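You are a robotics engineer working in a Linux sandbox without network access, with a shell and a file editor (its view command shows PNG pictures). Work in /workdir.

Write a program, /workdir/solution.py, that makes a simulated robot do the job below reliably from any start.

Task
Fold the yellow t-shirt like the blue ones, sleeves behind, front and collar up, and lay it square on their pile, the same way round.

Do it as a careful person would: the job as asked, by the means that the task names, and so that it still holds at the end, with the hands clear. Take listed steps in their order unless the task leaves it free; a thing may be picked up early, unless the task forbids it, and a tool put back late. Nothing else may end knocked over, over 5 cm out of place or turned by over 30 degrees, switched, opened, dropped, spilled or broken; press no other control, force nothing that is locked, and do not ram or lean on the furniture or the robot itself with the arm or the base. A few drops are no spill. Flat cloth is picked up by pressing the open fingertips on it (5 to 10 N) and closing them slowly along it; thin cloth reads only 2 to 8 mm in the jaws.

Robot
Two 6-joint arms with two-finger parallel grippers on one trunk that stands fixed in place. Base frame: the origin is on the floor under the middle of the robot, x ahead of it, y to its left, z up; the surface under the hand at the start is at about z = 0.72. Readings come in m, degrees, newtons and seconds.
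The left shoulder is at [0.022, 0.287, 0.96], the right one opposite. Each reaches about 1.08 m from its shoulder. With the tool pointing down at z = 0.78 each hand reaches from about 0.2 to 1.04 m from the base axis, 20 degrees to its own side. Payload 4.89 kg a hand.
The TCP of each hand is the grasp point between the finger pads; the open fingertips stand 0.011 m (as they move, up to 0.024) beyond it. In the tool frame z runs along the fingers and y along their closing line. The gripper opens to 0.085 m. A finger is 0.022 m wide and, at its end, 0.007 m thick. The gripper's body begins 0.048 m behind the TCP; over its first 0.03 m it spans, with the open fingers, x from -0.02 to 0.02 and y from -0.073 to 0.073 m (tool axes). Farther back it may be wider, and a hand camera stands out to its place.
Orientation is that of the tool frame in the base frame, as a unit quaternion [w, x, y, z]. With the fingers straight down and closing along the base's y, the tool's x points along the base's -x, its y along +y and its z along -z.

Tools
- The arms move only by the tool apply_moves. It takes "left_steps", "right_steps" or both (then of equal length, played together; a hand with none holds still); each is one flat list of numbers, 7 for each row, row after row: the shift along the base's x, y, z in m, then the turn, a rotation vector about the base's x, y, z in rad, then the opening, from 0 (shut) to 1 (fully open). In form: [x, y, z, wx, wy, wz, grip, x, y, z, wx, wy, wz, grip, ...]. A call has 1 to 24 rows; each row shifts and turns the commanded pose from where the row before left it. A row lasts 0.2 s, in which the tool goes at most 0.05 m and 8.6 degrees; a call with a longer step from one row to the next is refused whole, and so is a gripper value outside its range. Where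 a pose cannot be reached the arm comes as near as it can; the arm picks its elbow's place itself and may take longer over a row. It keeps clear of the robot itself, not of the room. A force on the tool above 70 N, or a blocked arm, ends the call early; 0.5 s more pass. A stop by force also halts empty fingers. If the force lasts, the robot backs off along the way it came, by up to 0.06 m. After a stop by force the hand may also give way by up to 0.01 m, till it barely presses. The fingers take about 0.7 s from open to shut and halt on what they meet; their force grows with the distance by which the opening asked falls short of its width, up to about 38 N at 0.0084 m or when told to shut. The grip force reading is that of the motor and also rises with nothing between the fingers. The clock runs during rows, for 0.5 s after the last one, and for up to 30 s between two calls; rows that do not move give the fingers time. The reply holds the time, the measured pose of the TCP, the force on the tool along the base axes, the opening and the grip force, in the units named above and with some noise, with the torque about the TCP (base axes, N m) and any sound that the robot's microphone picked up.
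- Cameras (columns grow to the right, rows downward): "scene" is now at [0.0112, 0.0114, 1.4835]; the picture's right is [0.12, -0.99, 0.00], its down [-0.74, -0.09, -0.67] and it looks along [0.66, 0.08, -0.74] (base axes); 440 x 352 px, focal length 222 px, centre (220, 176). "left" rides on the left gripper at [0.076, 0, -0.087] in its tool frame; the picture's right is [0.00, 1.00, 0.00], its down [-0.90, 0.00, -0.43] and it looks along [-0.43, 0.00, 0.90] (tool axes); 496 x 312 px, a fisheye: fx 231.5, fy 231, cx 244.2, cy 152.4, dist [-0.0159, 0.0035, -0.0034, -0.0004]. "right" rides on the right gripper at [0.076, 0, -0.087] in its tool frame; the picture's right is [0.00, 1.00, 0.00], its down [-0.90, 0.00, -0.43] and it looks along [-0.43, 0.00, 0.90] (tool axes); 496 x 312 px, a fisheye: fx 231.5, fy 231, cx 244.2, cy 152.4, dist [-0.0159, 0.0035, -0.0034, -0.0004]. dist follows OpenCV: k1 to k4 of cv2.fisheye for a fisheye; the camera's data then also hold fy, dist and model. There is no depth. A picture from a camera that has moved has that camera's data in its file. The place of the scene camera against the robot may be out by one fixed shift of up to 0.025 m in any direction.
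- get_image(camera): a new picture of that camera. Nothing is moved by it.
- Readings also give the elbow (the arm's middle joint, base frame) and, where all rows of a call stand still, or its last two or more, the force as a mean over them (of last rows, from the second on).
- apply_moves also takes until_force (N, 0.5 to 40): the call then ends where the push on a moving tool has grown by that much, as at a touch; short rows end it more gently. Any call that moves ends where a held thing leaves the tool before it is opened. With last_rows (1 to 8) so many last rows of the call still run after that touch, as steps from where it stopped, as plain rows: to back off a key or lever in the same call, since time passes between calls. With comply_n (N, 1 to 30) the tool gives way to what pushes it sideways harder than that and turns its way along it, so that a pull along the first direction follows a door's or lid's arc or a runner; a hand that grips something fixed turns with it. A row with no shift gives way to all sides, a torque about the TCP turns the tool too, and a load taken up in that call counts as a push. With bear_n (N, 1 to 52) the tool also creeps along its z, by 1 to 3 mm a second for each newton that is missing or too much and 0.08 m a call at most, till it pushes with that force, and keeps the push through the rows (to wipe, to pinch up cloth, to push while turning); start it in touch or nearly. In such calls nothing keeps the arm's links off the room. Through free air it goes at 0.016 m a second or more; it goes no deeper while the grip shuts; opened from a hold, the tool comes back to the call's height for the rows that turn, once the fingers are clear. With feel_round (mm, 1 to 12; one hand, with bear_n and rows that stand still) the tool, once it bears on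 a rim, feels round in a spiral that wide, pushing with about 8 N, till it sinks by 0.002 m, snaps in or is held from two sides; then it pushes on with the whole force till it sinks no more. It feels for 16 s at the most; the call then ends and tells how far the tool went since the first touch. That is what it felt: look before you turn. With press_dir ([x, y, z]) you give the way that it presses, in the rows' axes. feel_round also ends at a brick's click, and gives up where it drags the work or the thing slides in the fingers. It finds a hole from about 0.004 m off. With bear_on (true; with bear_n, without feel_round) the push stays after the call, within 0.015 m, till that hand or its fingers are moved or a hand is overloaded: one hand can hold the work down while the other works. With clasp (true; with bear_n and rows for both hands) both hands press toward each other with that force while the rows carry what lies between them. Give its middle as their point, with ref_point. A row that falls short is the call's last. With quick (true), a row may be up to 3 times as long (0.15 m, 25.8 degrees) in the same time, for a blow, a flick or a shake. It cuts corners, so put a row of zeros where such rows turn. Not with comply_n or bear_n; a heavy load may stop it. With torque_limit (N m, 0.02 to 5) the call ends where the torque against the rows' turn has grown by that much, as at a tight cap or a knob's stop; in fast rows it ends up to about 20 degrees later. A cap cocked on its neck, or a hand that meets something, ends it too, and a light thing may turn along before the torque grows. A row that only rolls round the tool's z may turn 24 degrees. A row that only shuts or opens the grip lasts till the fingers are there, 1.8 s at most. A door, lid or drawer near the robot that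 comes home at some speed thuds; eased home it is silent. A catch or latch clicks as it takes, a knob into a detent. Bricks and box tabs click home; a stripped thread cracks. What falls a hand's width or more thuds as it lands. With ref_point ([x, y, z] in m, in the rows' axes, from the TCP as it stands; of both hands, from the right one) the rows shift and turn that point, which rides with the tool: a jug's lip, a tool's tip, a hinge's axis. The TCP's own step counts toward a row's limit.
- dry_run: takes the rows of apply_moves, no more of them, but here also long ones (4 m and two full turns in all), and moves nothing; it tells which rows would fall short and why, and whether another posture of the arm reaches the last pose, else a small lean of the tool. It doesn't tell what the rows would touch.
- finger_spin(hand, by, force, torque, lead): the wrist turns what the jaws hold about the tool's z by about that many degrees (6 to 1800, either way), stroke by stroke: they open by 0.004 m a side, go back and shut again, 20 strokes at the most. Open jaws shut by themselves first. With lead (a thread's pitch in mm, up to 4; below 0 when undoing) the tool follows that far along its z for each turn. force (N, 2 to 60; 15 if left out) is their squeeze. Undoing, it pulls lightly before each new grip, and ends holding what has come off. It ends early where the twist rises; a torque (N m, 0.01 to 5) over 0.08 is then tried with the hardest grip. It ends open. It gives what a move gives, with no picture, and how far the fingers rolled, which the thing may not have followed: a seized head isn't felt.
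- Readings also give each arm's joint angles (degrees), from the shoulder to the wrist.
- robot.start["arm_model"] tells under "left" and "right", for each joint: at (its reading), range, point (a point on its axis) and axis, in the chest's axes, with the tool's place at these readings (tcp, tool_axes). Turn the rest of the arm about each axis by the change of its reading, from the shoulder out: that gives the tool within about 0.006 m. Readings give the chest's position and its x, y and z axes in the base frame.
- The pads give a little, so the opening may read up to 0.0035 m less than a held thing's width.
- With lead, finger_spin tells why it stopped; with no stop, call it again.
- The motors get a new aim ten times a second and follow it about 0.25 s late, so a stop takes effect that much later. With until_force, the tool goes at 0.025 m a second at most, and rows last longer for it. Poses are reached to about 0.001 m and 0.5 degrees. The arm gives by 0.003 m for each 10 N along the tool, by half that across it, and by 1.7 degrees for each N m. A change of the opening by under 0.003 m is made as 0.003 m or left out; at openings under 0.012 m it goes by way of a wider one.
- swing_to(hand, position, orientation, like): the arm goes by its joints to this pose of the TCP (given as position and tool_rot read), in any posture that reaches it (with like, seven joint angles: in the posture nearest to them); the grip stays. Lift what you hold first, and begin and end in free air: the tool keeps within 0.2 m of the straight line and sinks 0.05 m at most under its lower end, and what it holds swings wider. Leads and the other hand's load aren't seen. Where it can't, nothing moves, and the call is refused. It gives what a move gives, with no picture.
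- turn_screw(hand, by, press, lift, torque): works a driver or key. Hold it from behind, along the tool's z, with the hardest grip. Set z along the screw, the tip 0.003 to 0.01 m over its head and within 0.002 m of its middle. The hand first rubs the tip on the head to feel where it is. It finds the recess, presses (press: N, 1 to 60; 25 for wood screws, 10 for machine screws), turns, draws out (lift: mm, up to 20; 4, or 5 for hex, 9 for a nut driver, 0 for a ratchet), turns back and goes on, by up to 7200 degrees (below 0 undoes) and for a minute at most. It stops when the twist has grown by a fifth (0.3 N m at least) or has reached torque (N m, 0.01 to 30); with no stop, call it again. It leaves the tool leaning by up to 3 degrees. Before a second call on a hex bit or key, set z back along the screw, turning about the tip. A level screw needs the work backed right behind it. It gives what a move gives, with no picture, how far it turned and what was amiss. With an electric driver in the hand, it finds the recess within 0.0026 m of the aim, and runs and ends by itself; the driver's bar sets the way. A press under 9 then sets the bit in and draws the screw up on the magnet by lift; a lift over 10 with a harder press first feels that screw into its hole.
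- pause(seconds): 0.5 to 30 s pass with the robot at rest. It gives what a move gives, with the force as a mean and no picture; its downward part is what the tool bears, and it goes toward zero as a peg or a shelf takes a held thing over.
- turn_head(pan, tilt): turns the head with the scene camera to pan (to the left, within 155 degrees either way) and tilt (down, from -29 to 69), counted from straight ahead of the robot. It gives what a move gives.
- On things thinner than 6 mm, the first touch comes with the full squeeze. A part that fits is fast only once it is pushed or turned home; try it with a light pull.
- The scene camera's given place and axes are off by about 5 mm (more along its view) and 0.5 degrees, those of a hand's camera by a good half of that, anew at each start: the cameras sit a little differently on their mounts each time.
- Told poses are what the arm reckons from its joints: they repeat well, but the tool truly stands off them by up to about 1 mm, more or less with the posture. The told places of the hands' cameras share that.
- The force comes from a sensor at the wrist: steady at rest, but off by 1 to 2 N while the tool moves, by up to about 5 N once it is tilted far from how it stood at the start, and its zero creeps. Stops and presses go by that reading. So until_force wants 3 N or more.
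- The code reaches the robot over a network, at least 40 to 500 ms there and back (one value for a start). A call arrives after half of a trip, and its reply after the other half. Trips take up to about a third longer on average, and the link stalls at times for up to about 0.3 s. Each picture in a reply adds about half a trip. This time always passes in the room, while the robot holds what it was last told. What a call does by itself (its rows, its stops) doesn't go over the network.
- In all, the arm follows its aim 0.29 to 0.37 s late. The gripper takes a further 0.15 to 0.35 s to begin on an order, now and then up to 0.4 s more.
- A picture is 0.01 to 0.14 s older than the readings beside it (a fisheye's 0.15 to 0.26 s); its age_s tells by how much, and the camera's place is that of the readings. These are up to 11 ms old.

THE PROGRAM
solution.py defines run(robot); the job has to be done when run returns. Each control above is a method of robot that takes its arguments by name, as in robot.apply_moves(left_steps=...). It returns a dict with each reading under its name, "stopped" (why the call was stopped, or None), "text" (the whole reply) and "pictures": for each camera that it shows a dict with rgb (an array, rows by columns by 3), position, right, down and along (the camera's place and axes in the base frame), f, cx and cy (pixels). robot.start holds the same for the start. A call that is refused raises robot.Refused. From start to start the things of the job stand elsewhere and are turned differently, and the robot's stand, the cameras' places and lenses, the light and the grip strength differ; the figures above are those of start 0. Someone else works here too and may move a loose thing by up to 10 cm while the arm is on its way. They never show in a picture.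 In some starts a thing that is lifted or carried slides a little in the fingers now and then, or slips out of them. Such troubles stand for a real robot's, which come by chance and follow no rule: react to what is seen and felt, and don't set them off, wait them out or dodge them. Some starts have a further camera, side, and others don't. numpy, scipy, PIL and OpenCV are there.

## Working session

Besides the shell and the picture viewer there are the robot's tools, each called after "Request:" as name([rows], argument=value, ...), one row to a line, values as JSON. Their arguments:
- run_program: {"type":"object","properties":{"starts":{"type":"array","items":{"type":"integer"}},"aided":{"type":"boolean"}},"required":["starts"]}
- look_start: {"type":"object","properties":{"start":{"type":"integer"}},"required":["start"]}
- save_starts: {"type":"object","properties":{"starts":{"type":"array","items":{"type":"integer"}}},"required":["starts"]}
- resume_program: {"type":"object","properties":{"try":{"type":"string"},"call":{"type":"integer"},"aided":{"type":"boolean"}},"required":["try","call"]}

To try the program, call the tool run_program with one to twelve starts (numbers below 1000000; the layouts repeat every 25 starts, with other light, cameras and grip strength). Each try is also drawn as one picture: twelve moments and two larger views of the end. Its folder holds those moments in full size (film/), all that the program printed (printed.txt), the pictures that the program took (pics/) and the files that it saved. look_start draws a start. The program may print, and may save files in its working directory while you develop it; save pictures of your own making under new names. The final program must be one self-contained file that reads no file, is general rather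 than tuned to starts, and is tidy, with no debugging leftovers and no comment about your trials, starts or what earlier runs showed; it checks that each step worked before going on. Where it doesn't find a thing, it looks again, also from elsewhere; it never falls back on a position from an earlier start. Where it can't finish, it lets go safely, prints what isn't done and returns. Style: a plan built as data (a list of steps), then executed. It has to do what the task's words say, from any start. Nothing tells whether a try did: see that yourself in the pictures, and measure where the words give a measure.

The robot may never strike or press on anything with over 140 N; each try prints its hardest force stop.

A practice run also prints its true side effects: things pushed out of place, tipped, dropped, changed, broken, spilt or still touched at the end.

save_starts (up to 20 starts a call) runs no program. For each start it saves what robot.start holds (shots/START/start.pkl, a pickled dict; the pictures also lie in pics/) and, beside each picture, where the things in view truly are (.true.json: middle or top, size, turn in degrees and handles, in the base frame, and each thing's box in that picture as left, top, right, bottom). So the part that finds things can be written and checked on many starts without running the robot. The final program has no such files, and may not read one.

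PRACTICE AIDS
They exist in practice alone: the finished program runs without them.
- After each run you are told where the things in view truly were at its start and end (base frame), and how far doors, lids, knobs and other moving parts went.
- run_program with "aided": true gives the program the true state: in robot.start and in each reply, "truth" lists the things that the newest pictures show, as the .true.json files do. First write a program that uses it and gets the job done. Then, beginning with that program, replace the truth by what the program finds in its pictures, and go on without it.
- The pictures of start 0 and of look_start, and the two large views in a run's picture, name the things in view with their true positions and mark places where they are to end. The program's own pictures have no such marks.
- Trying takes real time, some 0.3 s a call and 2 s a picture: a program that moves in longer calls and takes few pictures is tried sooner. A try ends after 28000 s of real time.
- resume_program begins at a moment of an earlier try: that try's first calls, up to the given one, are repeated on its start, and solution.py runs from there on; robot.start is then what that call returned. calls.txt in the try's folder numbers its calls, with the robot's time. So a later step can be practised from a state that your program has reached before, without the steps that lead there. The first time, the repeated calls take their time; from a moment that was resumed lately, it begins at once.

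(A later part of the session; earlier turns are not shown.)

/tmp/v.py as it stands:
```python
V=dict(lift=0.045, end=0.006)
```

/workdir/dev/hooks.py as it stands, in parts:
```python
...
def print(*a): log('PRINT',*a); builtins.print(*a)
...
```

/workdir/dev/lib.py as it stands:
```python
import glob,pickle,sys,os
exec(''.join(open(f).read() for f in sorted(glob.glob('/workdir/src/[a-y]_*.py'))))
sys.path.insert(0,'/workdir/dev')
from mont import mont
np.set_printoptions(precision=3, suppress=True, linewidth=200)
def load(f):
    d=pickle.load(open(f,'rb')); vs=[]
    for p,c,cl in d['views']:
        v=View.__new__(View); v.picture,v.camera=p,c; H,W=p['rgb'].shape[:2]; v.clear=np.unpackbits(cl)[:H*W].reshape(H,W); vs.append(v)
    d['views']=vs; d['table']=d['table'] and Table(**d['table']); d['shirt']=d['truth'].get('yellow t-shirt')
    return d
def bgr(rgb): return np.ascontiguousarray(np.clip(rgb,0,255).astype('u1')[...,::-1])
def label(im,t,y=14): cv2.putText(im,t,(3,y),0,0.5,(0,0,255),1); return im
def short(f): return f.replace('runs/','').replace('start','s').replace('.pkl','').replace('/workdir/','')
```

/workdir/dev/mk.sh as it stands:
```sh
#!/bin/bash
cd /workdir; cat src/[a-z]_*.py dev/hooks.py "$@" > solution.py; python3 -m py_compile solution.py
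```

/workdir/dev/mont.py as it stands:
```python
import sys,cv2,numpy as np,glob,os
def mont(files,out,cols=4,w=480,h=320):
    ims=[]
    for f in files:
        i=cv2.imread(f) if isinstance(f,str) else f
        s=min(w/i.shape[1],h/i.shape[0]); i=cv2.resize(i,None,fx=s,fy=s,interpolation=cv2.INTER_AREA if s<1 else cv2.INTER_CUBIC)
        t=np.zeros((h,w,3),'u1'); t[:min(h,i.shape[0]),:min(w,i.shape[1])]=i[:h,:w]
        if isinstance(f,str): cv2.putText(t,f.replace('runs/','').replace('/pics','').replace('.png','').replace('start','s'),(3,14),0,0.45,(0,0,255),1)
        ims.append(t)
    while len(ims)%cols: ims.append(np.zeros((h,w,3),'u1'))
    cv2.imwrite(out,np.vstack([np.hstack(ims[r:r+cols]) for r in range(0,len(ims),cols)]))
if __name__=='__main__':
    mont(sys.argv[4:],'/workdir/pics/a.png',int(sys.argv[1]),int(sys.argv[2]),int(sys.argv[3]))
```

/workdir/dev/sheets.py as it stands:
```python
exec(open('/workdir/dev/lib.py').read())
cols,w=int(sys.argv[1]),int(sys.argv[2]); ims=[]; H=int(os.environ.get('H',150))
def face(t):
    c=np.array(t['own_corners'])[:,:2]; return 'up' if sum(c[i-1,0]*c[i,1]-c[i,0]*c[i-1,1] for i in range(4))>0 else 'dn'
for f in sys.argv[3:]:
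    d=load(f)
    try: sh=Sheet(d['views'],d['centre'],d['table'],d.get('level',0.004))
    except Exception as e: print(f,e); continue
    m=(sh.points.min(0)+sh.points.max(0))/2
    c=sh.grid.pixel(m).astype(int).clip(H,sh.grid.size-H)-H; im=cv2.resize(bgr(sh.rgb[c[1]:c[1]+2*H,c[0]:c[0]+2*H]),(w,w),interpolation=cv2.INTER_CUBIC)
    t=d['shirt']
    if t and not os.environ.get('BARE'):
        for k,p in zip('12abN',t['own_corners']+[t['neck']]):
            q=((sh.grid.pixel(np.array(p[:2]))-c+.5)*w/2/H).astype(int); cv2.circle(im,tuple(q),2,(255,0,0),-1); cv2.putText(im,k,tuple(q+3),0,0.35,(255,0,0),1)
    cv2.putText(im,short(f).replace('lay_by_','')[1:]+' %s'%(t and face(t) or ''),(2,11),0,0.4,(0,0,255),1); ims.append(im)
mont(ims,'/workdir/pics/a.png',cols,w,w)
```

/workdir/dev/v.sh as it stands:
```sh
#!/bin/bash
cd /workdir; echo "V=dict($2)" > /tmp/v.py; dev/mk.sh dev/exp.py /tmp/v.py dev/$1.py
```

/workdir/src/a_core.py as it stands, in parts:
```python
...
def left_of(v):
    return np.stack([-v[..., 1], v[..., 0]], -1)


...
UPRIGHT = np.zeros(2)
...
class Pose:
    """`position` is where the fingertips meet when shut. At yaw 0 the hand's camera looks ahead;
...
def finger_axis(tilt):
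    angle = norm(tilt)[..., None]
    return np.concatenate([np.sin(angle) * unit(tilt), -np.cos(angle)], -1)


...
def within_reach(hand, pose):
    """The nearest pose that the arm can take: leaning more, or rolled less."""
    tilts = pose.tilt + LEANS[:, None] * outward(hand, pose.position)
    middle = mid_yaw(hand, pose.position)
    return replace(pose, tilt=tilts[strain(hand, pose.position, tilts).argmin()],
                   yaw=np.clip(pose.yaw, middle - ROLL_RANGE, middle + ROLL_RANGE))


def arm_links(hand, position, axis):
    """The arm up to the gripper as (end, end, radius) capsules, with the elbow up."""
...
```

Request:
resume_program(try="028_start22", call=79, aided=true)

```text
start 22: the program ran to its end; ended at 214 s after 8 calls; force stops 0; side effects: none; picture: runs/033_start22/film.png
truly, at the start (base frame, m): yellow t-shirt middle [0.714, -0.09, 0.745], its own corners (two of the hem, then the upper outer ends) [[0.649, -0.072, 0.722], [0.705, -0.114, 0.747], [0.715, -0.007, 0.721], [0.671, -0.158, 0.721]], the middle of its top edge [0.802, -0.041, 0.721], 21% lying open; folded blue t-shirt middle [0.842, -0.456, 0.751], turned -78.0 degrees; folded blue t-shirt middle [0.841, -0.447, 0.73], turned -80.0 degrees
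truly, at the end (base frame, m): yellow t-shirt middle [0.834, -0.456, 0.773], its own corners (two of the hem, then the upper outer ends) [[0.935, -0.381, 0.763], [0.937, -0.481, 0.77], [0.856, -0.414, 0.776], [0.881, -0.497, 0.77]], the middle of its top edge [0.948, -0.442, 0.764], 28% lying open; folded blue t-shirt middle [0.842, -0.456, 0.751], turned -78.0 degrees; folded blue t-shirt middle [0.841, -0.447, 0.73], turned -80.0 degrees
{'lift': 0.045, 'end': 0.006}
start hem rel neck [-33.  21.] [55. 32.] grip [ 17. 191.] z [2. 2. 2.]
held hem rel neck [-54.   4.] [43. 23.] grip [ 59. 183.] z [45. 43. 51.]
end hem rel neck [-62.   0.] [36. 19.] grip [-5. 95.] z [44. 43. 50.]
box [ 2. -5.] -1.1 w 0.192 ext 0.200 len 0.230 out 0.007 []
t 213 calls 8
```

View /workdir/pics/a.png

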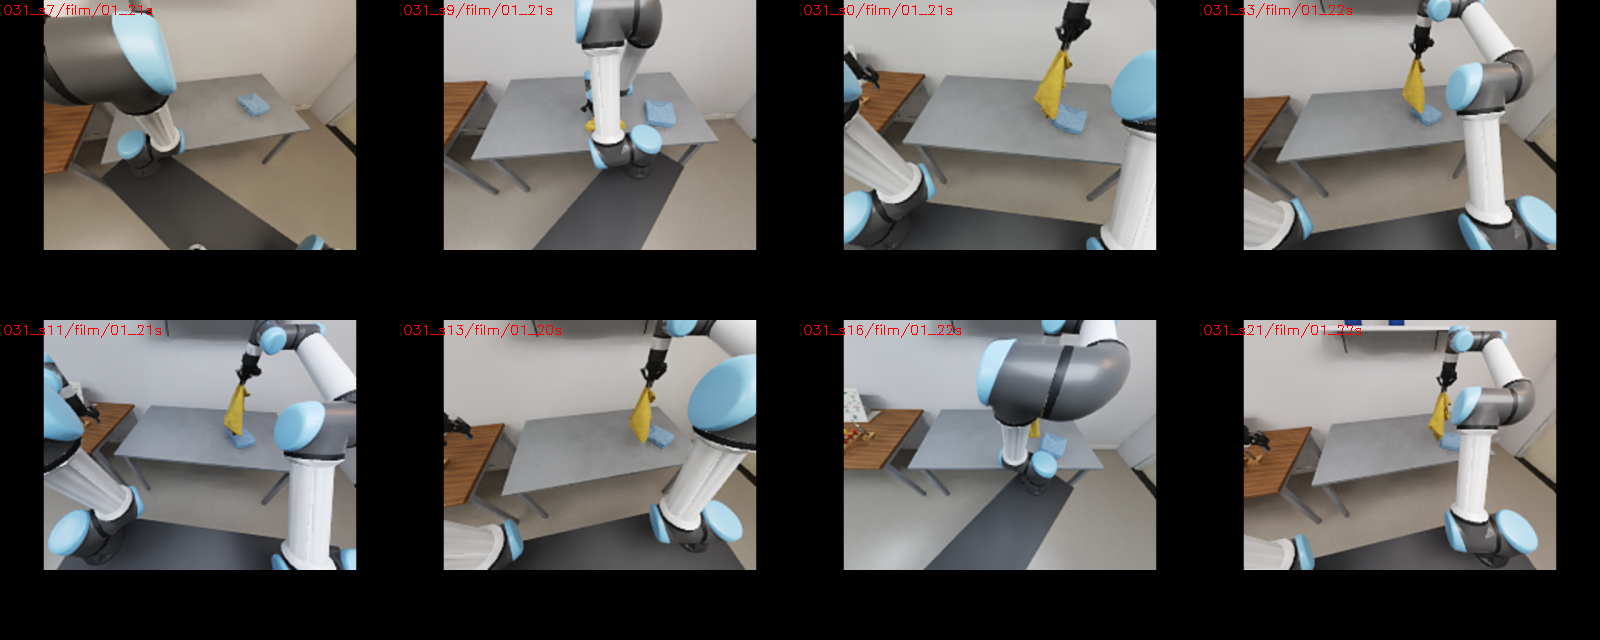

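```bash
cd /workdir && dev/v.sh tow "lift=0.045, end=0.006, wipe=0.012"; grep "leant on" runs/024_start10/log.txt | cut -c1-200; cat > /tmp/sh.py <<'E'
exec(open('/workdir/dev/lib.py').read())
for run,h,p in (('031_start7','left',(0.737,0.554,1.202)),('031_start9','right',(0.765,-0.594,1.199))):
    tb=load(sorted(glob.glob(f'runs/{run}/v01*'))[0])['table']; print(run,tb)
    pose=within_reach(h,Pose(np.array(p)-[0,0,.0248],0,UPRIGHT,0)); print(pose.tilt)
    for a,b,r in arm_links(h,pose.position,finger_axis(pose.tilt))[4:]: print('  from near %.3f from far %.3f z %.3f r %.2f lat %.2f'%(b[:2]@tb.inward-tb.near,tb.far-b[:2]@tb.inward,b[2],r,b[:2]@left_of(tb.inward)))
E
python /tmp/sh.py; python dev/mont.py 3 520 416 shots/{21,3,11,13,16,22}/pics/000_scene.png
```

```text
  102 251.4 lay_by_far_tips/trail/hoist l[0.757 0.607 1.2  ] F[ 0.2  0.1 -0.5] o4.1 r[ 0.541 -0.42   1.085] F[ 0.  -0.3 -0.3] o85.2  the left wrist leant on something, up to 14 N
031_start7 Table(inward=array([0.709, 0.705]), near=np.float64(0.42656181525329306), far=np.float64(1.1915618152532934), right=np.float64(-0.8500373384788463), left=np.float64(0.5649626615211546))
[0. 0.]
  from near 0.446 from far 0.319 z 1.444 r 0.06 lat 0.04
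  from near 0.395 from far 0.370 z 1.444 r 0.06 lat -0.09
  from near 0.487 from far 0.278 z 1.444 r 0.06 lat -0.13
  from near 0.487 from far 0.278 z 1.292 r 0.06 lat -0.13
031_start9 Table(inward=array([ 0.706, -0.709]), near=np.float64(0.48187486624330067), far=np.float64(1.2268748662433009), right=np.float64(-0.8064941613279457), left=np.float64(0.5985058386720552))
[0. 0.]
  from near 0.433 from far 0.312 z 1.441 r 0.06 lat -0.04
  from near 0.386 from far 0.359 z 1.441 r 0.06 lat 0.09
  from near 0.479 from far 0.266 z 1.441 r 0.06 lat 0.12
  from near 0.479 from far 0.266 z 1.289 r 0.06 lat 0.12
```

Request:
resume_program(try="028_start22", call=79, aided=true)

```text
start 22: the program ran to its end; ended at 214 s after 8 calls; force stops 0; side effects: none; picture: runs/034_start22/film.png
truly, at the start (base frame, m): yellow t-shirt middle [0.714, -0.09, 0.745], its own corners (two of the hem, then the upper outer ends) [[0.649, -0.072, 0.722], [0.705, -0.114, 0.747], [0.715, -0.007, 0.721], [0.671, -0.158, 0.721]], the middle of its top edge [0.802, -0.041, 0.721], 21% lying open; folded blue t-shirt middle [0.842, -0.456, 0.751], turned -78.0 degrees; folded blue t-shirt middle [0.841, -0.447, 0.73], turned -80.0 degrees
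truly, at the end (base frame, m): yellow t-shirt middle [0.841, -0.457, 0.773], its own corners (two of the hem, then the upper outer ends) [[0.943, -0.39, 0.762], [0.94, -0.49, 0.77], [0.863, -0.415, 0.775], [0.883, -0.502, 0.77]], the middle of its top edge [0.955, -0.443, 0.765], 28% lying open; folded blue t-shirt middle [0.842, -0.456, 0.751], turned -78.0 degrees; folded blue t-shirt middle [0.841, -0.447, 0.73], turned -80.0 degrees
{'lift': 0.045, 'end': 0.006, 'wipe': 0.012}
start hem rel neck [-33.  21.] [55. 32.] grip [ 17. 191.] z [2. 2. 2.]
held hem rel neck [-54.   1.] [43. 24.] grip [ 50. 185.] z [46. 42. 51.]
end hem rel neck [-54.   1.] [43. 24.] grip [ -8. 103.] z [45. 42. 50.]
box [  5. -13.] -2.7 w 0.190 ext 0.197 len 0.231 out 0.007 []
t 213 calls 8
```

View /workdir/pics/a.png

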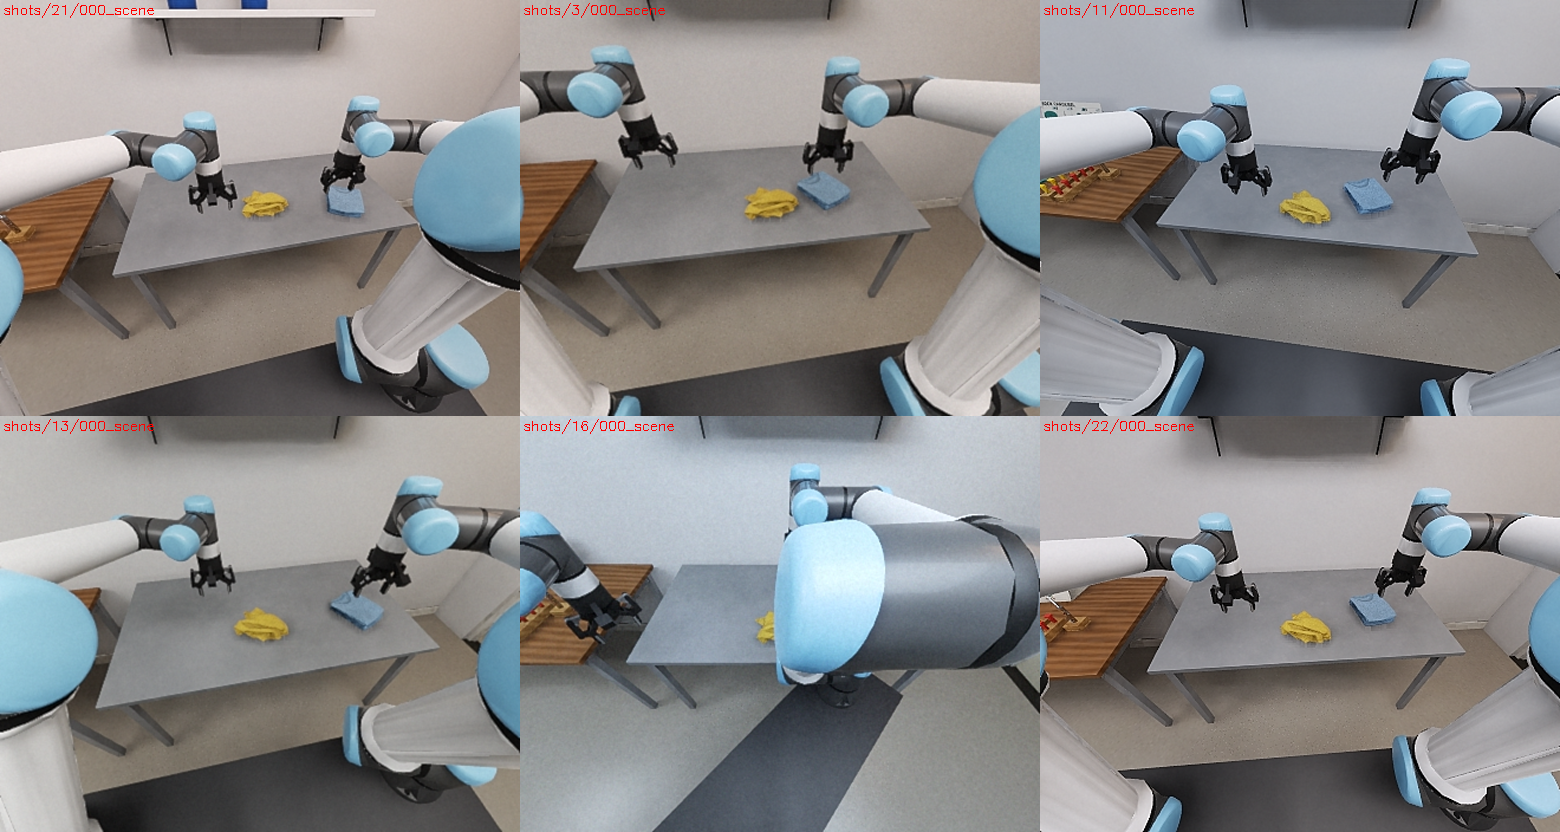

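```bash
cd /workdir && dev/v.sh tow "lift=0.022, end=0.008, wipe=0.022"
```

```text
(no output)
```

Request:
resume_program(try="028_start22", call=79, aided=true)

```text
start 22: the program ran to its end; ended at 213 s after 8 calls; force stops 0; side effects: none; picture: runs/035_start22/film.png
truly, at the start (base frame, m): yellow t-shirt middle [0.714, -0.09, 0.745], its own corners (two of the hem, then the upper outer ends) [[0.649, -0.072, 0.722], [0.705, -0.114, 0.747], [0.715, -0.007, 0.721], [0.671, -0.158, 0.721]], the middle of its top edge [0.802, -0.041, 0.721], 21% lying open; folded blue t-shirt middle [0.842, -0.456, 0.751], turned -78.0 degrees; folded blue t-shirt middle [0.841, -0.447, 0.73], turned -80.0 degrees
truly, at the end (base frame, m): yellow t-shirt middle [0.837, -0.452, 0.773], its own corners (two of the hem, then the upper outer ends) [[0.937, -0.382, 0.763], [0.936, -0.476, 0.771], [0.855, -0.41, 0.774], [0.88, -0.496, 0.77]], the middle of its top edge [0.951, -0.437, 0.765], 28% lying open; folded blue t-shirt middle [0.842, -0.456, 0.751], turned -78.0 degrees; folded blue t-shirt middle [0.841, -0.447, 0.73], turned -80.0 degrees
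{'lift': 0.022, 'end': 0.008, 'wipe': 0.022}
start hem rel neck [-33.  21.] [55. 32.] grip [ 17. 191.] z [2. 2. 2.]
held hem rel neck [-57.   3.] [35. 24.] grip [ 56. 184.] z [47. 43. 51.]
end hem rel neck [-57.   2.] [35. 23.] grip [ -1. 100.] z [45. 43. 51.]
box [ -3. -11.] -1.4 w 0.194 ext 0.200 len 0.232 out 0.006 []
t 213 calls 8
```

```bash
cd /workdir && dev/v.sh tow "lift=0.045, end=0.008, wipe=0.022, along=0.04, slew=0.0, bite=0.04"
```

```text
(no output)
```

Request:
resume_program(try="028_start22", call=79, aided=true)

```text
start 22: the program ran to its end; ended at 214 s after 8 calls; force stops 0; side effects: none; picture: runs/036_start22/film.png
truly, at the start (base frame, m): yellow t-shirt middle [0.714, -0.09, 0.745], its own corners (two of the hem, then the upper outer ends) [[0.649, -0.072, 0.722], [0.705, -0.114, 0.747], [0.715, -0.007, 0.721], [0.671, -0.158, 0.721]], the middle of its top edge [0.802, -0.041, 0.721], 21% lying open; folded blue t-shirt middle [0.842, -0.456, 0.751], turned -78.0 degrees; folded blue t-shirt middle [0.841, -0.447, 0.73], turned -80.0 degrees
truly, at the end (base frame, m): yellow t-shirt middle [0.835, -0.454, 0.773], its own corners (two of the hem, then the upper outer ends) [[0.93, -0.382, 0.763], [0.939, -0.473, 0.77], [0.852, -0.411, 0.773], [0.883, -0.493, 0.77]], the middle of its top edge [0.947, -0.423, 0.765], 27% lying open; folded blue t-shirt middle [0.842, -0.456, 0.751], turned -78.0 degrees; folded blue t-shirt middle [0.841, -0.447, 0.73], turned -80.0 degrees
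{'lift': 0.045, 'end': 0.008, 'wipe': 0.022, 'along': 0.04, 'slew': 0.0, 'bite': 0.04}
start hem rel neck [-33.  21.] [55. 32.] grip [ 17. 191.] z [2. 2. 2.]
held hem rel neck [-45.   8.] [47. 17.] grip [ 50. 189.] z [46. 43. 50.]
end hem rel neck [-44.   8.] [47. 18.] grip [13. 99.] z [45. 43. 50.]
box [-1. -7.] 4.1 w 0.188 ext 0.193 len 0.236 out 0.004 []
t 213 calls 8
```

```bash
cd /workdir && rm -f pics/a.png; BARE=1 H=85 python dev/sheets.py 5 310 runs/028_start22/v10* runs/03[3-6]_start22/v01*
```

```text
(no output)
```

View /workdir/pics/a.png

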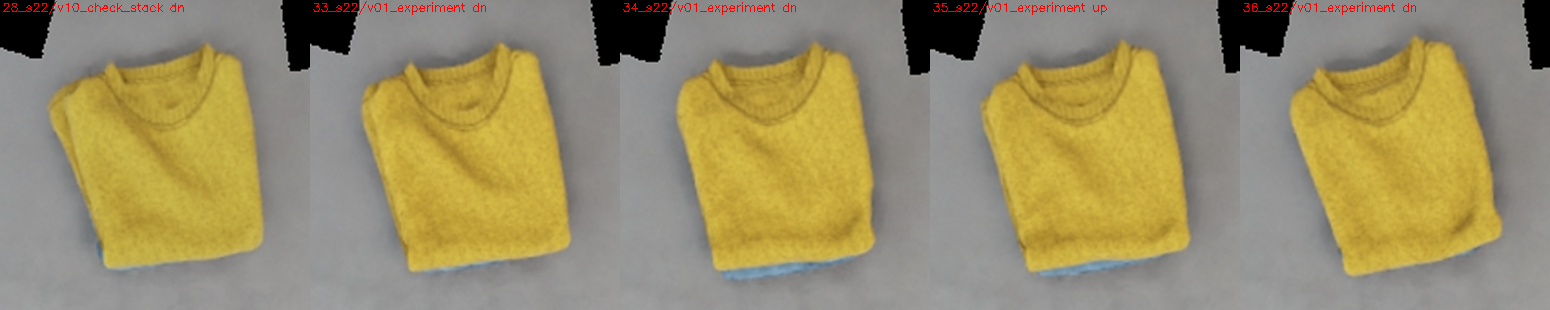

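```bash
cd /workdir; ls; wc -l src/*.py; cat src/a_core.py
```

```text
__pycache__
bak
dev
lib0.py
old
pics
runs
shots
solution.py
src
start0
  542 src/a_core.py
  159 src/b_room.py
  154 src/c_sheet.py
  382 src/d_skills.py
  185 src/e_plans.py
  350 src/f_job.py
   23 src/z_run.py
 1795 total
"""Fold the yellow t-shirt like the blue ones and lay it square on their pile.

The shirt is drawn out of its heap, laid flat face down, folded (sides, then hem), turned over,
lined up beside the pile and drawn onto it by a corner. Lengths are in metres, angles in radians.
"""
from contextlib import suppress
from dataclasses import dataclass, replace
from functools import lru_cache
from typing import Callable

import cv2
import numpy as np
from scipy import ndimage
from scipy.spatial.transform import Rotation

HANDS = ("left", "right")
SIDE = {"left": 1.0, "right": -1.0}
OTHER = {"left": "right", "right": "left"}
TABLE_Z = 0.72
FULL_OPEN = 0.085


class Setback(Exception):
    """A step did not have the effect that it was meant to have."""


# ---------------------------------------------------------------- plane geometry

def norm(v):
    return np.sqrt((np.asarray(v) ** 2).sum(-1))


def unit(v):
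    return np.asarray(v, float) / np.maximum(norm(v), 1e-9)[..., None]


def dot(a, b):
    return (a * b).sum(-1)


def heading(angle):
    return np.stack([np.cos(angle), np.sin(angle)], -1)


def bearing(v):
    return np.arctan2(v[..., 1], v[..., 0])


def left_of(v):
    return np.stack([-v[..., 1], v[..., 0]], -1)


def wrap(angle, period=2 * np.pi):
    return (angle + period / 2) % period - period / 2


def over(value, limit):
    return np.maximum(value - limit, 0)


def at(xy, height):
    """Points so high over the table."""
    xy = np.asarray(xy, float)
    return np.concatenate([xy, np.broadcast_to(TABLE_Z + np.asarray(height)[..., None], xy[..., :1].shape)], -1)


@dataclass
class Frame:
    """Places on a shirt: x runs to the left of `ahead`, which points to the collar, and y runs against it."""
    origin: np.ndarray
    ahead: np.ndarray

    def place(self, x, y):
        return self.origin + np.asarray(x)[..., None] * left_of(self.ahead) - np.asarray(y)[..., None] * self.ahead

    def local(self, xy):
        return dot(xy - self.origin, left_of(self.ahead)), dot(self.origin - xy, self.ahead)


@dataclass
class Box(Frame):
    """A folded shirt, with the origin in its middle."""
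    width: float
    length: float
    height: float = 0.0

    def distance(self, xy):
        """How far points lie outside the box; negative inside."""
        x, y = self.local(xy)
        a, b = np.abs(x) - self.width / 2, np.abs(y) - self.length / 2
        return np.hypot(over(a, 0), over(b, 0)) + np.minimum(np.maximum(a, b), 0)

    def fold_corner(self, side):
        return self.place(side * self.width / 2, self.length / 2)


# ---------------------------------------------------------------- kinematics

SHUT_TIPS = 0.0248
UPPER_ARM, FOREARM, WRIST_SIDE, WRIST_OUT, HAND_LENGTH = 0.425, 0.392, 0.134, 0.0997, 0.2422 + SHUT_TIPS
BASE = {hand: np.array([0.06, 0.42 * SIDE[hand], 0.96]) for hand in HANDS}
LONGEST, SHORTEST = UPPER_ARM + FOREARM - 0.022, 0.20
ROLL_RANGE = 2.8
POINTING_DOWN = Rotation.from_quat([0, 1, 0, 0])
UPRIGHT = np.zeros(2)
SPLAYS, ARM_GAP = (0.0, 0.12, 0.24, 0.36), 0.018
SPLAY_PAIRS = sorted(({"left": a, "right": b} for a in SPLAYS for b in SPLAYS), key=lambda pair: norm([*pair.values()]))
LEANS = np.radians(np.concatenate([np.arange(0, 60, 0.75), -np.arange(0.75, 30, 0.75)]))


@dataclass
class Pose:
    """`position` is where the fingertips meet when shut. At yaw 0 the hand's camera looks ahead;
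    `tilt` is the level vector that the fingers lean towards."""
    position: np.ndarray
    yaw: float
    tilt: np.ndarray
    opening: float

    def rotation(self):
        lean = Rotation.from_rotvec([self.tilt[1], -self.tilt[0], 0])
        return lean * Rotation.from_rotvec([0, 0, self.yaw]) * POINTING_DOWN

    def towards(self, other, share):
        return Pose(*(a + share * (b - a) for a, b in zip(vars(self).values(), vars(other).values())))


def finger_axis(tilt):
    angle = norm(tilt)[..., None]
    return np.concatenate([np.sin(angle) * unit(tilt), -np.cos(angle)], -1)


def tips_short(opening):
    """How far open fingertips stay behind the place where they meet; the fingers swing on an arc."""
    return 0.057 * (0.997 - np.sqrt(1 - (opening / 0.114 - 0.087) ** 2))


def radius(hand, xy):
    return norm(xy[..., :2] - BASE[hand][:2])


def outward(hand, xy):
    return unit(xy[..., :2] - BASE[hand][:2])


def arm_plane(hand, wrist):
    """The level axes along and across the plane in which the arm bends."""
    swing = SIDE[hand] * np.arcsin(np.minimum(WRIST_SIDE / radius(hand, wrist), 1.0))
    along = heading(bearing(outward(hand, wrist)) + swing)
    return at(along, -TABLE_Z), at(left_of(along), -TABLE_Z)


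def strain(hand, position, tilt):
    """By how much the arm is too short or too long for these poses."""
    axis = finger_axis(tilt)
    wrist = position - HAND_LENGTH * axis
    along, across = arm_plane(hand, wrist)
    end = wrist - WRIST_OUT * unit(np.cross(axis, across)) - BASE[hand]
    length = np.hypot(dot(end, along), end[..., 2])
    return over(length, LONGEST) + over(SHORTEST, length)


@lru_cache(None)
def lean_table(centimetres):
    radii = np.arange(0.16, 1.25, 0.01)
    points = at(BASE["left"][:2] + np.outer(radii, [1, 0]), centimetres / 100)
    fits = strain("left", points[:, None], np.outer(LEANS, [1, 0])) == 0
    return radii, np.where(fits.any(-1), LEANS[fits.argmax(-1)], 2.0)


def lean_needed(hand, xy, height=0.0):
    """The least lean of the fingers, away from the arm's base, that reaches these points; 2 if none does."""
    return np.interp(radius(hand, xy), *lean_table(round(height * 100)))


def effort(hand, xy, height=0.0):
    """How awkward it is for the hand to work at these points."""
    lean = np.abs(lean_needed(hand, xy, height))
    return lean + 20 * over(lean, 0.55 + height) + 20 * over(0.39, radius(hand, xy)) + 25 * over(0.39, radius(OTHER[hand], xy))


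def pair_effort(spots, height=0.0):
    """How awkward it is for both hands to work at once; the farther out, the less their line may be askew."""
    line, middle = spots["left"] - spots["right"], (spots["left"] + spots["right"]) / 2
    skew = np.abs(wrap(bearing(line) - bearing(outward("right", middle) - outward("left", middle))))
    reach = np.maximum(radius("left", middle), radius("right", middle)) + 0.15 * height
    limit = np.interp(reach, [0.72, 0.86, 1.0], [1.6, 1.0, 0.55]) + 3 * np.minimum(norm(line) - 0.135, 0.13)
    return sum(effort(hand, spots[hand], height) for hand in HANDS) + 0.1 * skew + 5 * over(skew, limit)


def mid_yaw(hand, xy):
    return bearing(outward(hand, xy)) + SIDE[hand] * 0.2


def easy_yaw(hand, xy, closing, turn=0.0):
    """The yaw that closes the fingers along a direction, with the camera away from the other arm
    and room in the wrist for a coming turn."""
    liked = mid_yaw(hand, xy) + SIDE[hand] * min(0.7, over(ROLL_RANGE - np.pi / 2, abs(turn) / 2)) - turn / 2
    return liked + wrap(bearing(closing) + np.pi / 2 - liked, np.pi)


def within_reach(hand, pose):
    """The nearest pose that the arm can take: leaning more, or rolled less."""
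    tilts = pose.tilt + LEANS[:, None] * outward(hand, pose.position)
    middle = mid_yaw(hand, pose.position)
    return replace(pose, tilt=tilts[strain(hand, pose.position, tilts).argmin()],
                   yaw=np.clip(pose.yaw, middle - ROLL_RANGE, middle + ROLL_RANGE))


def arm_links(hand, position, axis):
    """The arm up to the gripper as (end, end, radius) capsules, with the elbow up."""
    base, up = BASE[hand], np.array([0.0, 0.0, 1.0])
    wrist = position - HAND_LENGTH * axis
    along, across = arm_plane(hand, wrist)
    inward = -SIDE[hand] * across
    corner = wrist - WRIST_OUT * unit(np.cross(axis, across))
    forearm_end = corner - WRIST_SIDE * inward
    x, z = dot(forearm_end - base, along)[..., None], forearm_end[..., 2:] - base[2]
    span = np.hypot(x, z)
    rise = np.arctan2(z, x) + np.arccos(np.minimum(1, (UPPER_ARM ** 2 + span ** 2 - FOREARM ** 2) / (2 * UPPER_ARM * span)))
    elbow = base + UPPER_ARM * (np.cos(rise) * along + np.sin(rise) * up)
    return [(base - 0.17 * up, base, 0.08), (base, base + 0.15 * inward, 0.08),
            (base + 0.138 * inward, elbow + 0.138 * inward, 0.065), (elbow + 0.14 * inward, elbow, 0.08),
            (elbow, forearm_end, 0.055), (forearm_end, corner, 0.06), (corner, wrist, 0.06),
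            (wrist - 0.02 * axis, position - 0.115 * axis, 0.055)]


def arm_outline(reading, hand):
    """The whole arm, with its gripper and camera, as capsules."""
    w, x, y, z = reading[hand + "_tool_rot"]
    ex, ey, ez = Rotation.from_quat([x, y, z, w]).as_matrix().T
    tcp, gap = np.array(reading[hand + "_position"]), reading[hand + "_opening"] / 2 + 0.005
    return arm_links(hand, tcp + SHUT_TIPS * ez, ez) + [
        (tcp - 0.07 * ez - 0.045 * ey, tcp - 0.07 * ez + 0.045 * ey, 0.04),
        (tcp - 0.1 * ez, tcp - 0.095 * ez + 0.076 * ex, 0.03),
        *((tcp - 0.05 * ez + side * ey, tcp + 0.012 * ez + side * ey, 0.018) for side in (-gap, gap))]


def arm_gap(positions, tilts):
    """The air between the two arms; both arguments map the hands to arrays of poses."""
    beads, sizes = [], []
    for hand in HANDS:
        position, axis = positions[hand], finger_axis(tilts[hand])
        parts = arm_links(hand, position, axis)[2:] + [(position - 0.115 * axis, position - 0.075 * axis, 0.075)]
        counts = (7, 3, 7, 3, 3, 3, 2)
        beads.append(np.stack([a + share * (b - a) for (a, b, _), count in zip(parts, counts)
                               for share in np.linspace(0, 1, count)], -2).astype(np.float32))
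        sizes = np.repeat([part[2] for part in parts], counts)
    return (norm(beads[0][..., None, :] - beads[1][..., None, :, :]) - sizes[:, None] - sizes).min((-1, -2))


def gap_along(track):
    """The air between the arms for each pair of poses in these lists."""
    return arm_gap(*({hand: np.array([getattr(pose, field) for pose in track[hand]]) for hand in HANDS}
                     for field in ("position", "tilt")))


def splay_way(hand, spots):
    """The way to lean the fingers that takes the wrist away from the other arm."""
    across = left_of(unit(sum(outward(either, spots[hand] + (spots[OTHER[hand]] - spots[hand]) / 2) for either in HANDS)))
    return unit(unit(spots[OTHER[hand]] - spots[hand]) - SIDE[hand] * across)


def splay_needed(spots, height):
    """How far the hands must lean away from each other to work at these spots; 1 if they cannot."""
    splay = np.ones(spots["left"].shape[:-1])
    for trial in SPLAYS:
        undecided = splay == 1
        xy = {hand: spots[hand][undecided] for hand in HANDS}
        tilts = {}
        for hand in HANDS:
            tilt, out = trial * splay_way(hand, xy), outward(hand, xy[hand])
            lean = np.minimum(lean_needed(hand, xy[hand], height), 1.0)
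            tilts[hand] = tilt + (over(lean, dot(tilt, out)) * (lean > 0))[..., None] * out
        splay[undecided] = np.where(arm_gap({hand: at(xy[hand], height) for hand in HANDS}, tilts) > ARM_GAP, trial, 1)
    return splay


def splayed(hand, pose, splay, spots):
    return within_reach(hand, replace(pose, tilt=pose.tilt + splay * splay_way(hand, spots)))


def kept_apart(track):
    """These poses of both hands, leaning away from each other as much as the arms need."""
    spots = [{hand: pose.position[:2] for hand, pose in zip(track, poses)} for poses in zip(*track.values())]
    leaned = {(hand, splay): [splayed(hand, pose, splay, pair) for pose, pair in zip(track[hand], spots)]
              for hand in HANDS for splay in SPLAYS}
    return max(({hand: leaned[hand, splays[hand]] for hand in HANDS} for splays in SPLAY_PAIRS),
               key=lambda option: min(gap_along(option).min(), ARM_GAP))


# ---------------------------------------------------------------- motion

FREE_STEP = 0.085


class Arms:
    """Moves the two hands through waypoints and keeps the newest readings.

    A waypoint maps hands to the Pose fields that change; "step" in it sets the length of its rows."""

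    def __init__(self, robot):
        self.robot, self.reading = robot, robot.start
        self.pose = {}
        for hand in HANDS:
            width = self.reading[hand + "_opening"]
            self.pose[hand] = self.measured(hand, 0.0 if width < 0.015 else min(width, FULL_OPEN))

    def rotation(self, hand):
        w, x, y, z = self.reading[hand + "_tool_rot"]
        return Rotation.from_quat([x, y, z, w])

    def position(self, hand):
        return self.reading[hand + "_position"] + self.rotation(hand).apply([0, 0, SHUT_TIPS])

    def measured(self, hand, opening):
        axis = self.rotation(hand).apply([0, 0, 1])
        pose = Pose(self.position(hand), 0.0, unit(axis[:2]) * np.arccos(np.clip(-axis[2], -1, 1)), opening)
        yaw, middle = -(pose.rotation().inv() * self.rotation(hand)).as_rotvec()[2], mid_yaw(hand, pose.position)
        return replace(pose, yaw=middle + wrap(yaw - middle))

    def holds(self, hand):
        return self.pose[hand].opening == 0 and self.reading[hand + "_opening"] > 0.0008

    def track(self, waypoints, step):
        """The poses of both hands, row by row, and the last ones as they were asked for."""
        track, now = {hand: [] for hand in HANDS}, self.pose
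        for point in waypoints:
            goal = {hand: replace(now[hand], **point.get(hand, {})) for hand in HANDS}
            count = 1
            for hand in HANDS:
                a, b = within_reach(hand, now[hand]), within_reach(hand, goal[hand])
                turn = np.hypot(b.yaw - a.yaw, norm(b.tilt - a.tilt)) / (0.28 if step > 0.05 else 0.13)
                count = max(count, int(np.ceil(max(norm(b.position - a.position) / point.get("step", step), turn))))
            for hand in HANDS:
                track[hand] += [within_reach(hand, now[hand].towards(goal[hand], (i + 1) / count)) for i in range(count)]
            now = goal
        return track, now

    def move(self, *waypoints, step=0.045, **options):
        track, goal = self.track(waypoints, step)
        hands = [hand for hand in HANDS if any(hand in point for point in waypoints)]
        try:
            stopped = self.play({hand: track[hand] for hand in hands}, step > 0.05, options)
        except self.robot.Refused as refusal:
            stopped, options = str(refusal), {}
        lost = []
        for hand in hands:
            if norm(self.position(hand) - goal[hand].position) < 0.012:
                self.pose[hand] = replace(goal[hand], position=self.position(hand)) if stopped else goal[hand]
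            else:
                self.pose[hand] = self.measured(hand, goal[hand].opening if "until_force" in options else
                                                min(self.reading[hand + "_opening"], FULL_OPEN))
                lost.append(hand)
        if lost and not (stopped and "until_force" in options):
            raise Setback(f"the {lost[0]} hand did not get where it was sent")
        return stopped

    def play(self, track, quick, options):
        longest, widest = (0.14, 0.42) if quick else (0.049, 0.147)
        last = {hand: (np.array(self.reading[hand + "_position"]), self.rotation(hand)) for hand in track}
        rows = {hand: [] for hand in track}
        for poses in zip(*track.values()):
            steps = {}
            for hand, pose in zip(track, poses):
                tcp, rotation = pose.position - SHUT_TIPS * finger_axis(pose.tilt), pose.rotation()
                steps[hand] = (tcp - last[hand][0], (rotation * last[hand][1].inv()).as_rotvec(), pose.opening)
                last[hand] = (tcp, rotation)
            parts = max(int(max(norm(s) / longest, norm(t) / widest)) + 1 for s, t, _ in steps.values())
            for hand, (shift, turn, opening) in steps.items():
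                rows[hand] += [[*shift / parts, *turn / parts, np.clip(opening / FULL_OPEN, 0, 1)]] * parts
        if quick:
            options = dict(options, quick=True)
        for first in range(0, len(next(iter(rows.values()))), 24):
            steps = {hand + "_steps": [float(v) for row in rows[hand][first:first + 24] for v in row] for hand in rows}
            self.reading = self.robot.apply_moves(**steps, **options)
            if self.reading["stopped"]:
                break
        return self.reading["stopped"]

    def swing(self, now, goals):
        """Waypoints to these poses on arcs round the arms' bases."""
        def between(hand, share):
            a, b = now[hand].position, goals[hand].position
            angle = (1 - share) * bearing(outward(hand, a)) + share * bearing(outward(hand, b))
            pose = now[hand].towards(goals[hand], share)
            pose.position[:2] = BASE[hand][:2] + ((1 - share) * radius(hand, a) + share * radius(hand, b)) * heading(angle)
            return vars(pose)
        count = 1 + int(max(norm(outward(hand, now[hand].position) - outward(hand, pose.position))
                            for hand, pose in goals.items()) / 0.6)
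        return [{hand: between(hand, (i + 1) / count) for hand in goals} for i in range(count)]

    def travel(self, goals, before=(), after=()):
        """Take the hands through the air to these poses, by a route on which the arms do not meet."""
        now = self.track(before, FREE_STEP)[1]
        aside = {hand: resting_pose(hand, goals.get(hand, now[hand]).position) for hand in HANDS}
        routes = [[goals], *([{hand: goals[hand]} for hand in order if hand in goals] for order in (HANDS, HANDS[::-1])),
                  *([{hand: aside[hand]}, {**now, **goals}] for hand in goals), [aside, {**now, **goals}]]
        tried = []
        for route in routes:
            waypoints, poses = list(before), now
            for stage in route:
                waypoints += self.swing(poses, stage)
                poses = {**poses, **stage}
            gaps = gap_along(self.track(waypoints, FREE_STEP)[0])
            tried.append((gaps.min(), waypoints))
            if gaps.min() >= min(0.015, gaps[0], gaps[-1]) - 0.002:
                break
        self.move(*max(tried, key=lambda trial: trial[0])[1], *after, step=FREE_STEP)


def resting_pose(hand, work):
    """A pose high up on the hand's own side of the place of work."""
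    way = SIDE[hand] * np.clip(SIDE[hand] * bearing(outward(hand, work)) + max(0.7, 0.42 / radius(hand, work)), 0.0, 1.9)
    return Pose(at(BASE[hand][:2] + 0.48 * heading(way), 0.34), way, UPRIGHT, FULL_OPEN)


# ---------------------------------------------------------------- cameras

OWN_FINGERS = np.array([(25, 312), (60, 228), (108, 226), (130, 188), (165, 179), (176, 212), (160, 275),
                        (328, 275), (311, 212), (322, 179), (358, 188), (380, 226), (428, 228), (465, 312)])


def project(picture, points):
    """Pixel columns and rows of points given in the base frame."""
    d = points - np.asarray(picture["position"])
    x, y, z = (d @ np.asarray(picture[axis]) for axis in ("right", "down", "along"))
    if picture.get("model") == "fisheye":
        off = np.hypot(x, y) + 1e-9
        angle = np.arctan2(off, z)
        scale = angle * np.polyval([*picture["dist"][::-1], 1.0], np.minimum(angle, 1.4) ** 2) / off
    else:
        scale = 1 / np.maximum(z, 1e-3)
    return picture["cx"] + picture["f"] * x * scale, picture["cy"] + picture.get("fy", picture["f"]) * y * scale


def rays(picture, u, v):
    """Unit directions in the base frame through these pixels."""
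    x, y = (u - picture["cx"]) / picture["f"], (v - picture["cy"]) / picture.get("fy", picture["f"])
    z = np.ones_like(x)
    if picture.get("model") == "fisheye":
        off = np.hypot(x, y) + 1e-9
        z = off / np.tan(off / np.polyval([*picture["dist"][::-1], 1.0], off ** 2))
    return unit(np.stack([x, y, z], -1) @ np.array([picture["right"], picture["down"], picture["along"]]))


def unobstructed(picture, camera, reading):
    """The pixels that show the room rather than the robot or the lens's rim."""
    height, width = picture["rgb"].shape[:2]
    u, v = np.meshgrid(np.arange(1.5, width, 4), np.arange(1.5, height, 4))
    sight = rays(picture, u, v)
    parts = [part for hand in HANDS for part in arm_outline(reading, hand)[:5 if hand == camera else None]]
    parts += [(np.array([x, -0.55, 0.78]), np.array([x, 0.55, 0.78]), 0.05) for x in (0.02, 0.1, 0.17)]
    clear = np.ones(u.shape, bool)
    for a, b, size in parts:
        beads = a - picture["position"] + np.linspace(0, 1, 2 + int(2 * norm(b - a) / size))[:, None] * (b - a)
        clear &= (sight @ beads.T < np.sqrt(np.maximum(norm(beads) ** 2 - size ** 2, 1e-4))).all(-1)
    if camera in HANDS:
        clear &= np.hypot(u - picture["cx"], v - picture["cy"]) < 242
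    clear = cv2.resize(clear.astype(np.uint8), (width, height), interpolation=cv2.INTER_NEAREST)
    if camera in HANDS:
        cv2.fillPoly(clear, [OWN_FINGERS], 0)
    return cv2.erode(clear, np.ones((5, 5), np.uint8), borderValue=0)


@dataclass
class Grid:
    """A square map of the table's plane; its rows run against `ahead`, its columns to the right of it."""
    centre: np.ndarray
    half: float
    cell: float
    ahead: tuple = (1.0, 0.0)

    def __post_init__(self):
        self.size = int(round(2 * self.half / self.cell))
        self.axes = np.stack([-left_of(np.asarray(self.ahead)), -np.asarray(self.ahead)])
        self.xy = self.place(np.stack(np.meshgrid(np.arange(self.size), np.arange(self.size)), -1))

    def place(self, pixels):
        return self.centre[:2] + (pixels - (self.size - 1) / 2) * self.cell @ self.axes

    def pixel(self, xy):
        return (xy - self.centre[:2]) @ self.axes.T / self.cell + (self.size - 1) / 2

    def sample(self, image, xy):
        pixels = self.pixel(np.asarray(xy))
        return ndimage.map_coordinates(image, [pixels[..., 1].ravel(), pixels[..., 0].ravel()], output=float,
                                       order=1, mode="nearest").reshape(pixels.shape[:-1])


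class View:
    """A picture, and which part of it the robot leaves free."""

    def __init__(self, picture, camera, reading):
        self.picture, self.camera = picture, camera
        self.clear = unobstructed(picture, camera, reading)

    def flattened(self, grid, height):
        """The picture as seen from straight above, for things at this height: colours and validity."""
        u, v = (a.astype(np.float32) for a in project(self.picture, at(grid.xy, height)))
        return (cv2.remap(self.picture["rgb"], u, v, cv2.INTER_CUBIC).astype(np.float32),
                cv2.remap(self.clear, u, v, cv2.INTER_NEAREST) > 0)

    def sharpness(self, xy):
        """Pixels per metre of table, along the worse direction."""
        eye = np.asarray(self.picture["position"])
        height = eye[2] - TABLE_Z
        return self.picture["f"] * height / (norm(xy - eye[:2]) ** 2 + height ** 2)


def yellowness(rgb):
    r, g, b = np.moveaxis(rgb.astype(np.float32), -1, 0)
    return 2 * (np.minimum(r, g) - b) / (r + g + 20) * (g > 0.66 * r) * (g < 1.2 * r)


def blueness(rgb):
    r, _, b = np.moveaxis(rgb.astype(np.float32), -1, 0)
    return 2 * (b - r) / (r + b + 20)


def largest_blob(mask):
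    count, labels, stats, _ = cv2.connectedComponentsWithStats(mask.astype(np.uint8))
    return labels == 1 + stats[1:, cv2.CC_STAT_AREA].argmax() if count > 1 else np.zeros(mask.shape, bool)


def opened(mask, cells):
    disc = cv2.getStructuringElement(cv2.MORPH_ELLIPSE, (cells, cells))
    return cv2.morphologyEx(mask.astype(np.uint8), cv2.MORPH_OPEN, disc) > 0


def blurred(image, cells):
    return cv2.GaussianBlur(image.astype(np.float32), (0, 0), cells)


def dark_lines(rgb, inside):
    """Seams and creases on a map, as complex numbers: their strength, and twice the bearing of their normal."""
    shade = np.log(over(rgb[..., :2].sum(-1), 0) + 10)
    shade = blurred(shade * inside, 1.3) / (blurred(inside, 1.3) + 1e-4)
    uu, vv, uv = (cv2.Sobel(shade, cv2.CV_32F, du, dv) / 4 for du, dv in ((2, 0), (0, 2), (1, 1)))
    return (vv - uu + 2j * uv) * (uu + vv > 0) * ndimage.binary_erosion(inside)
```

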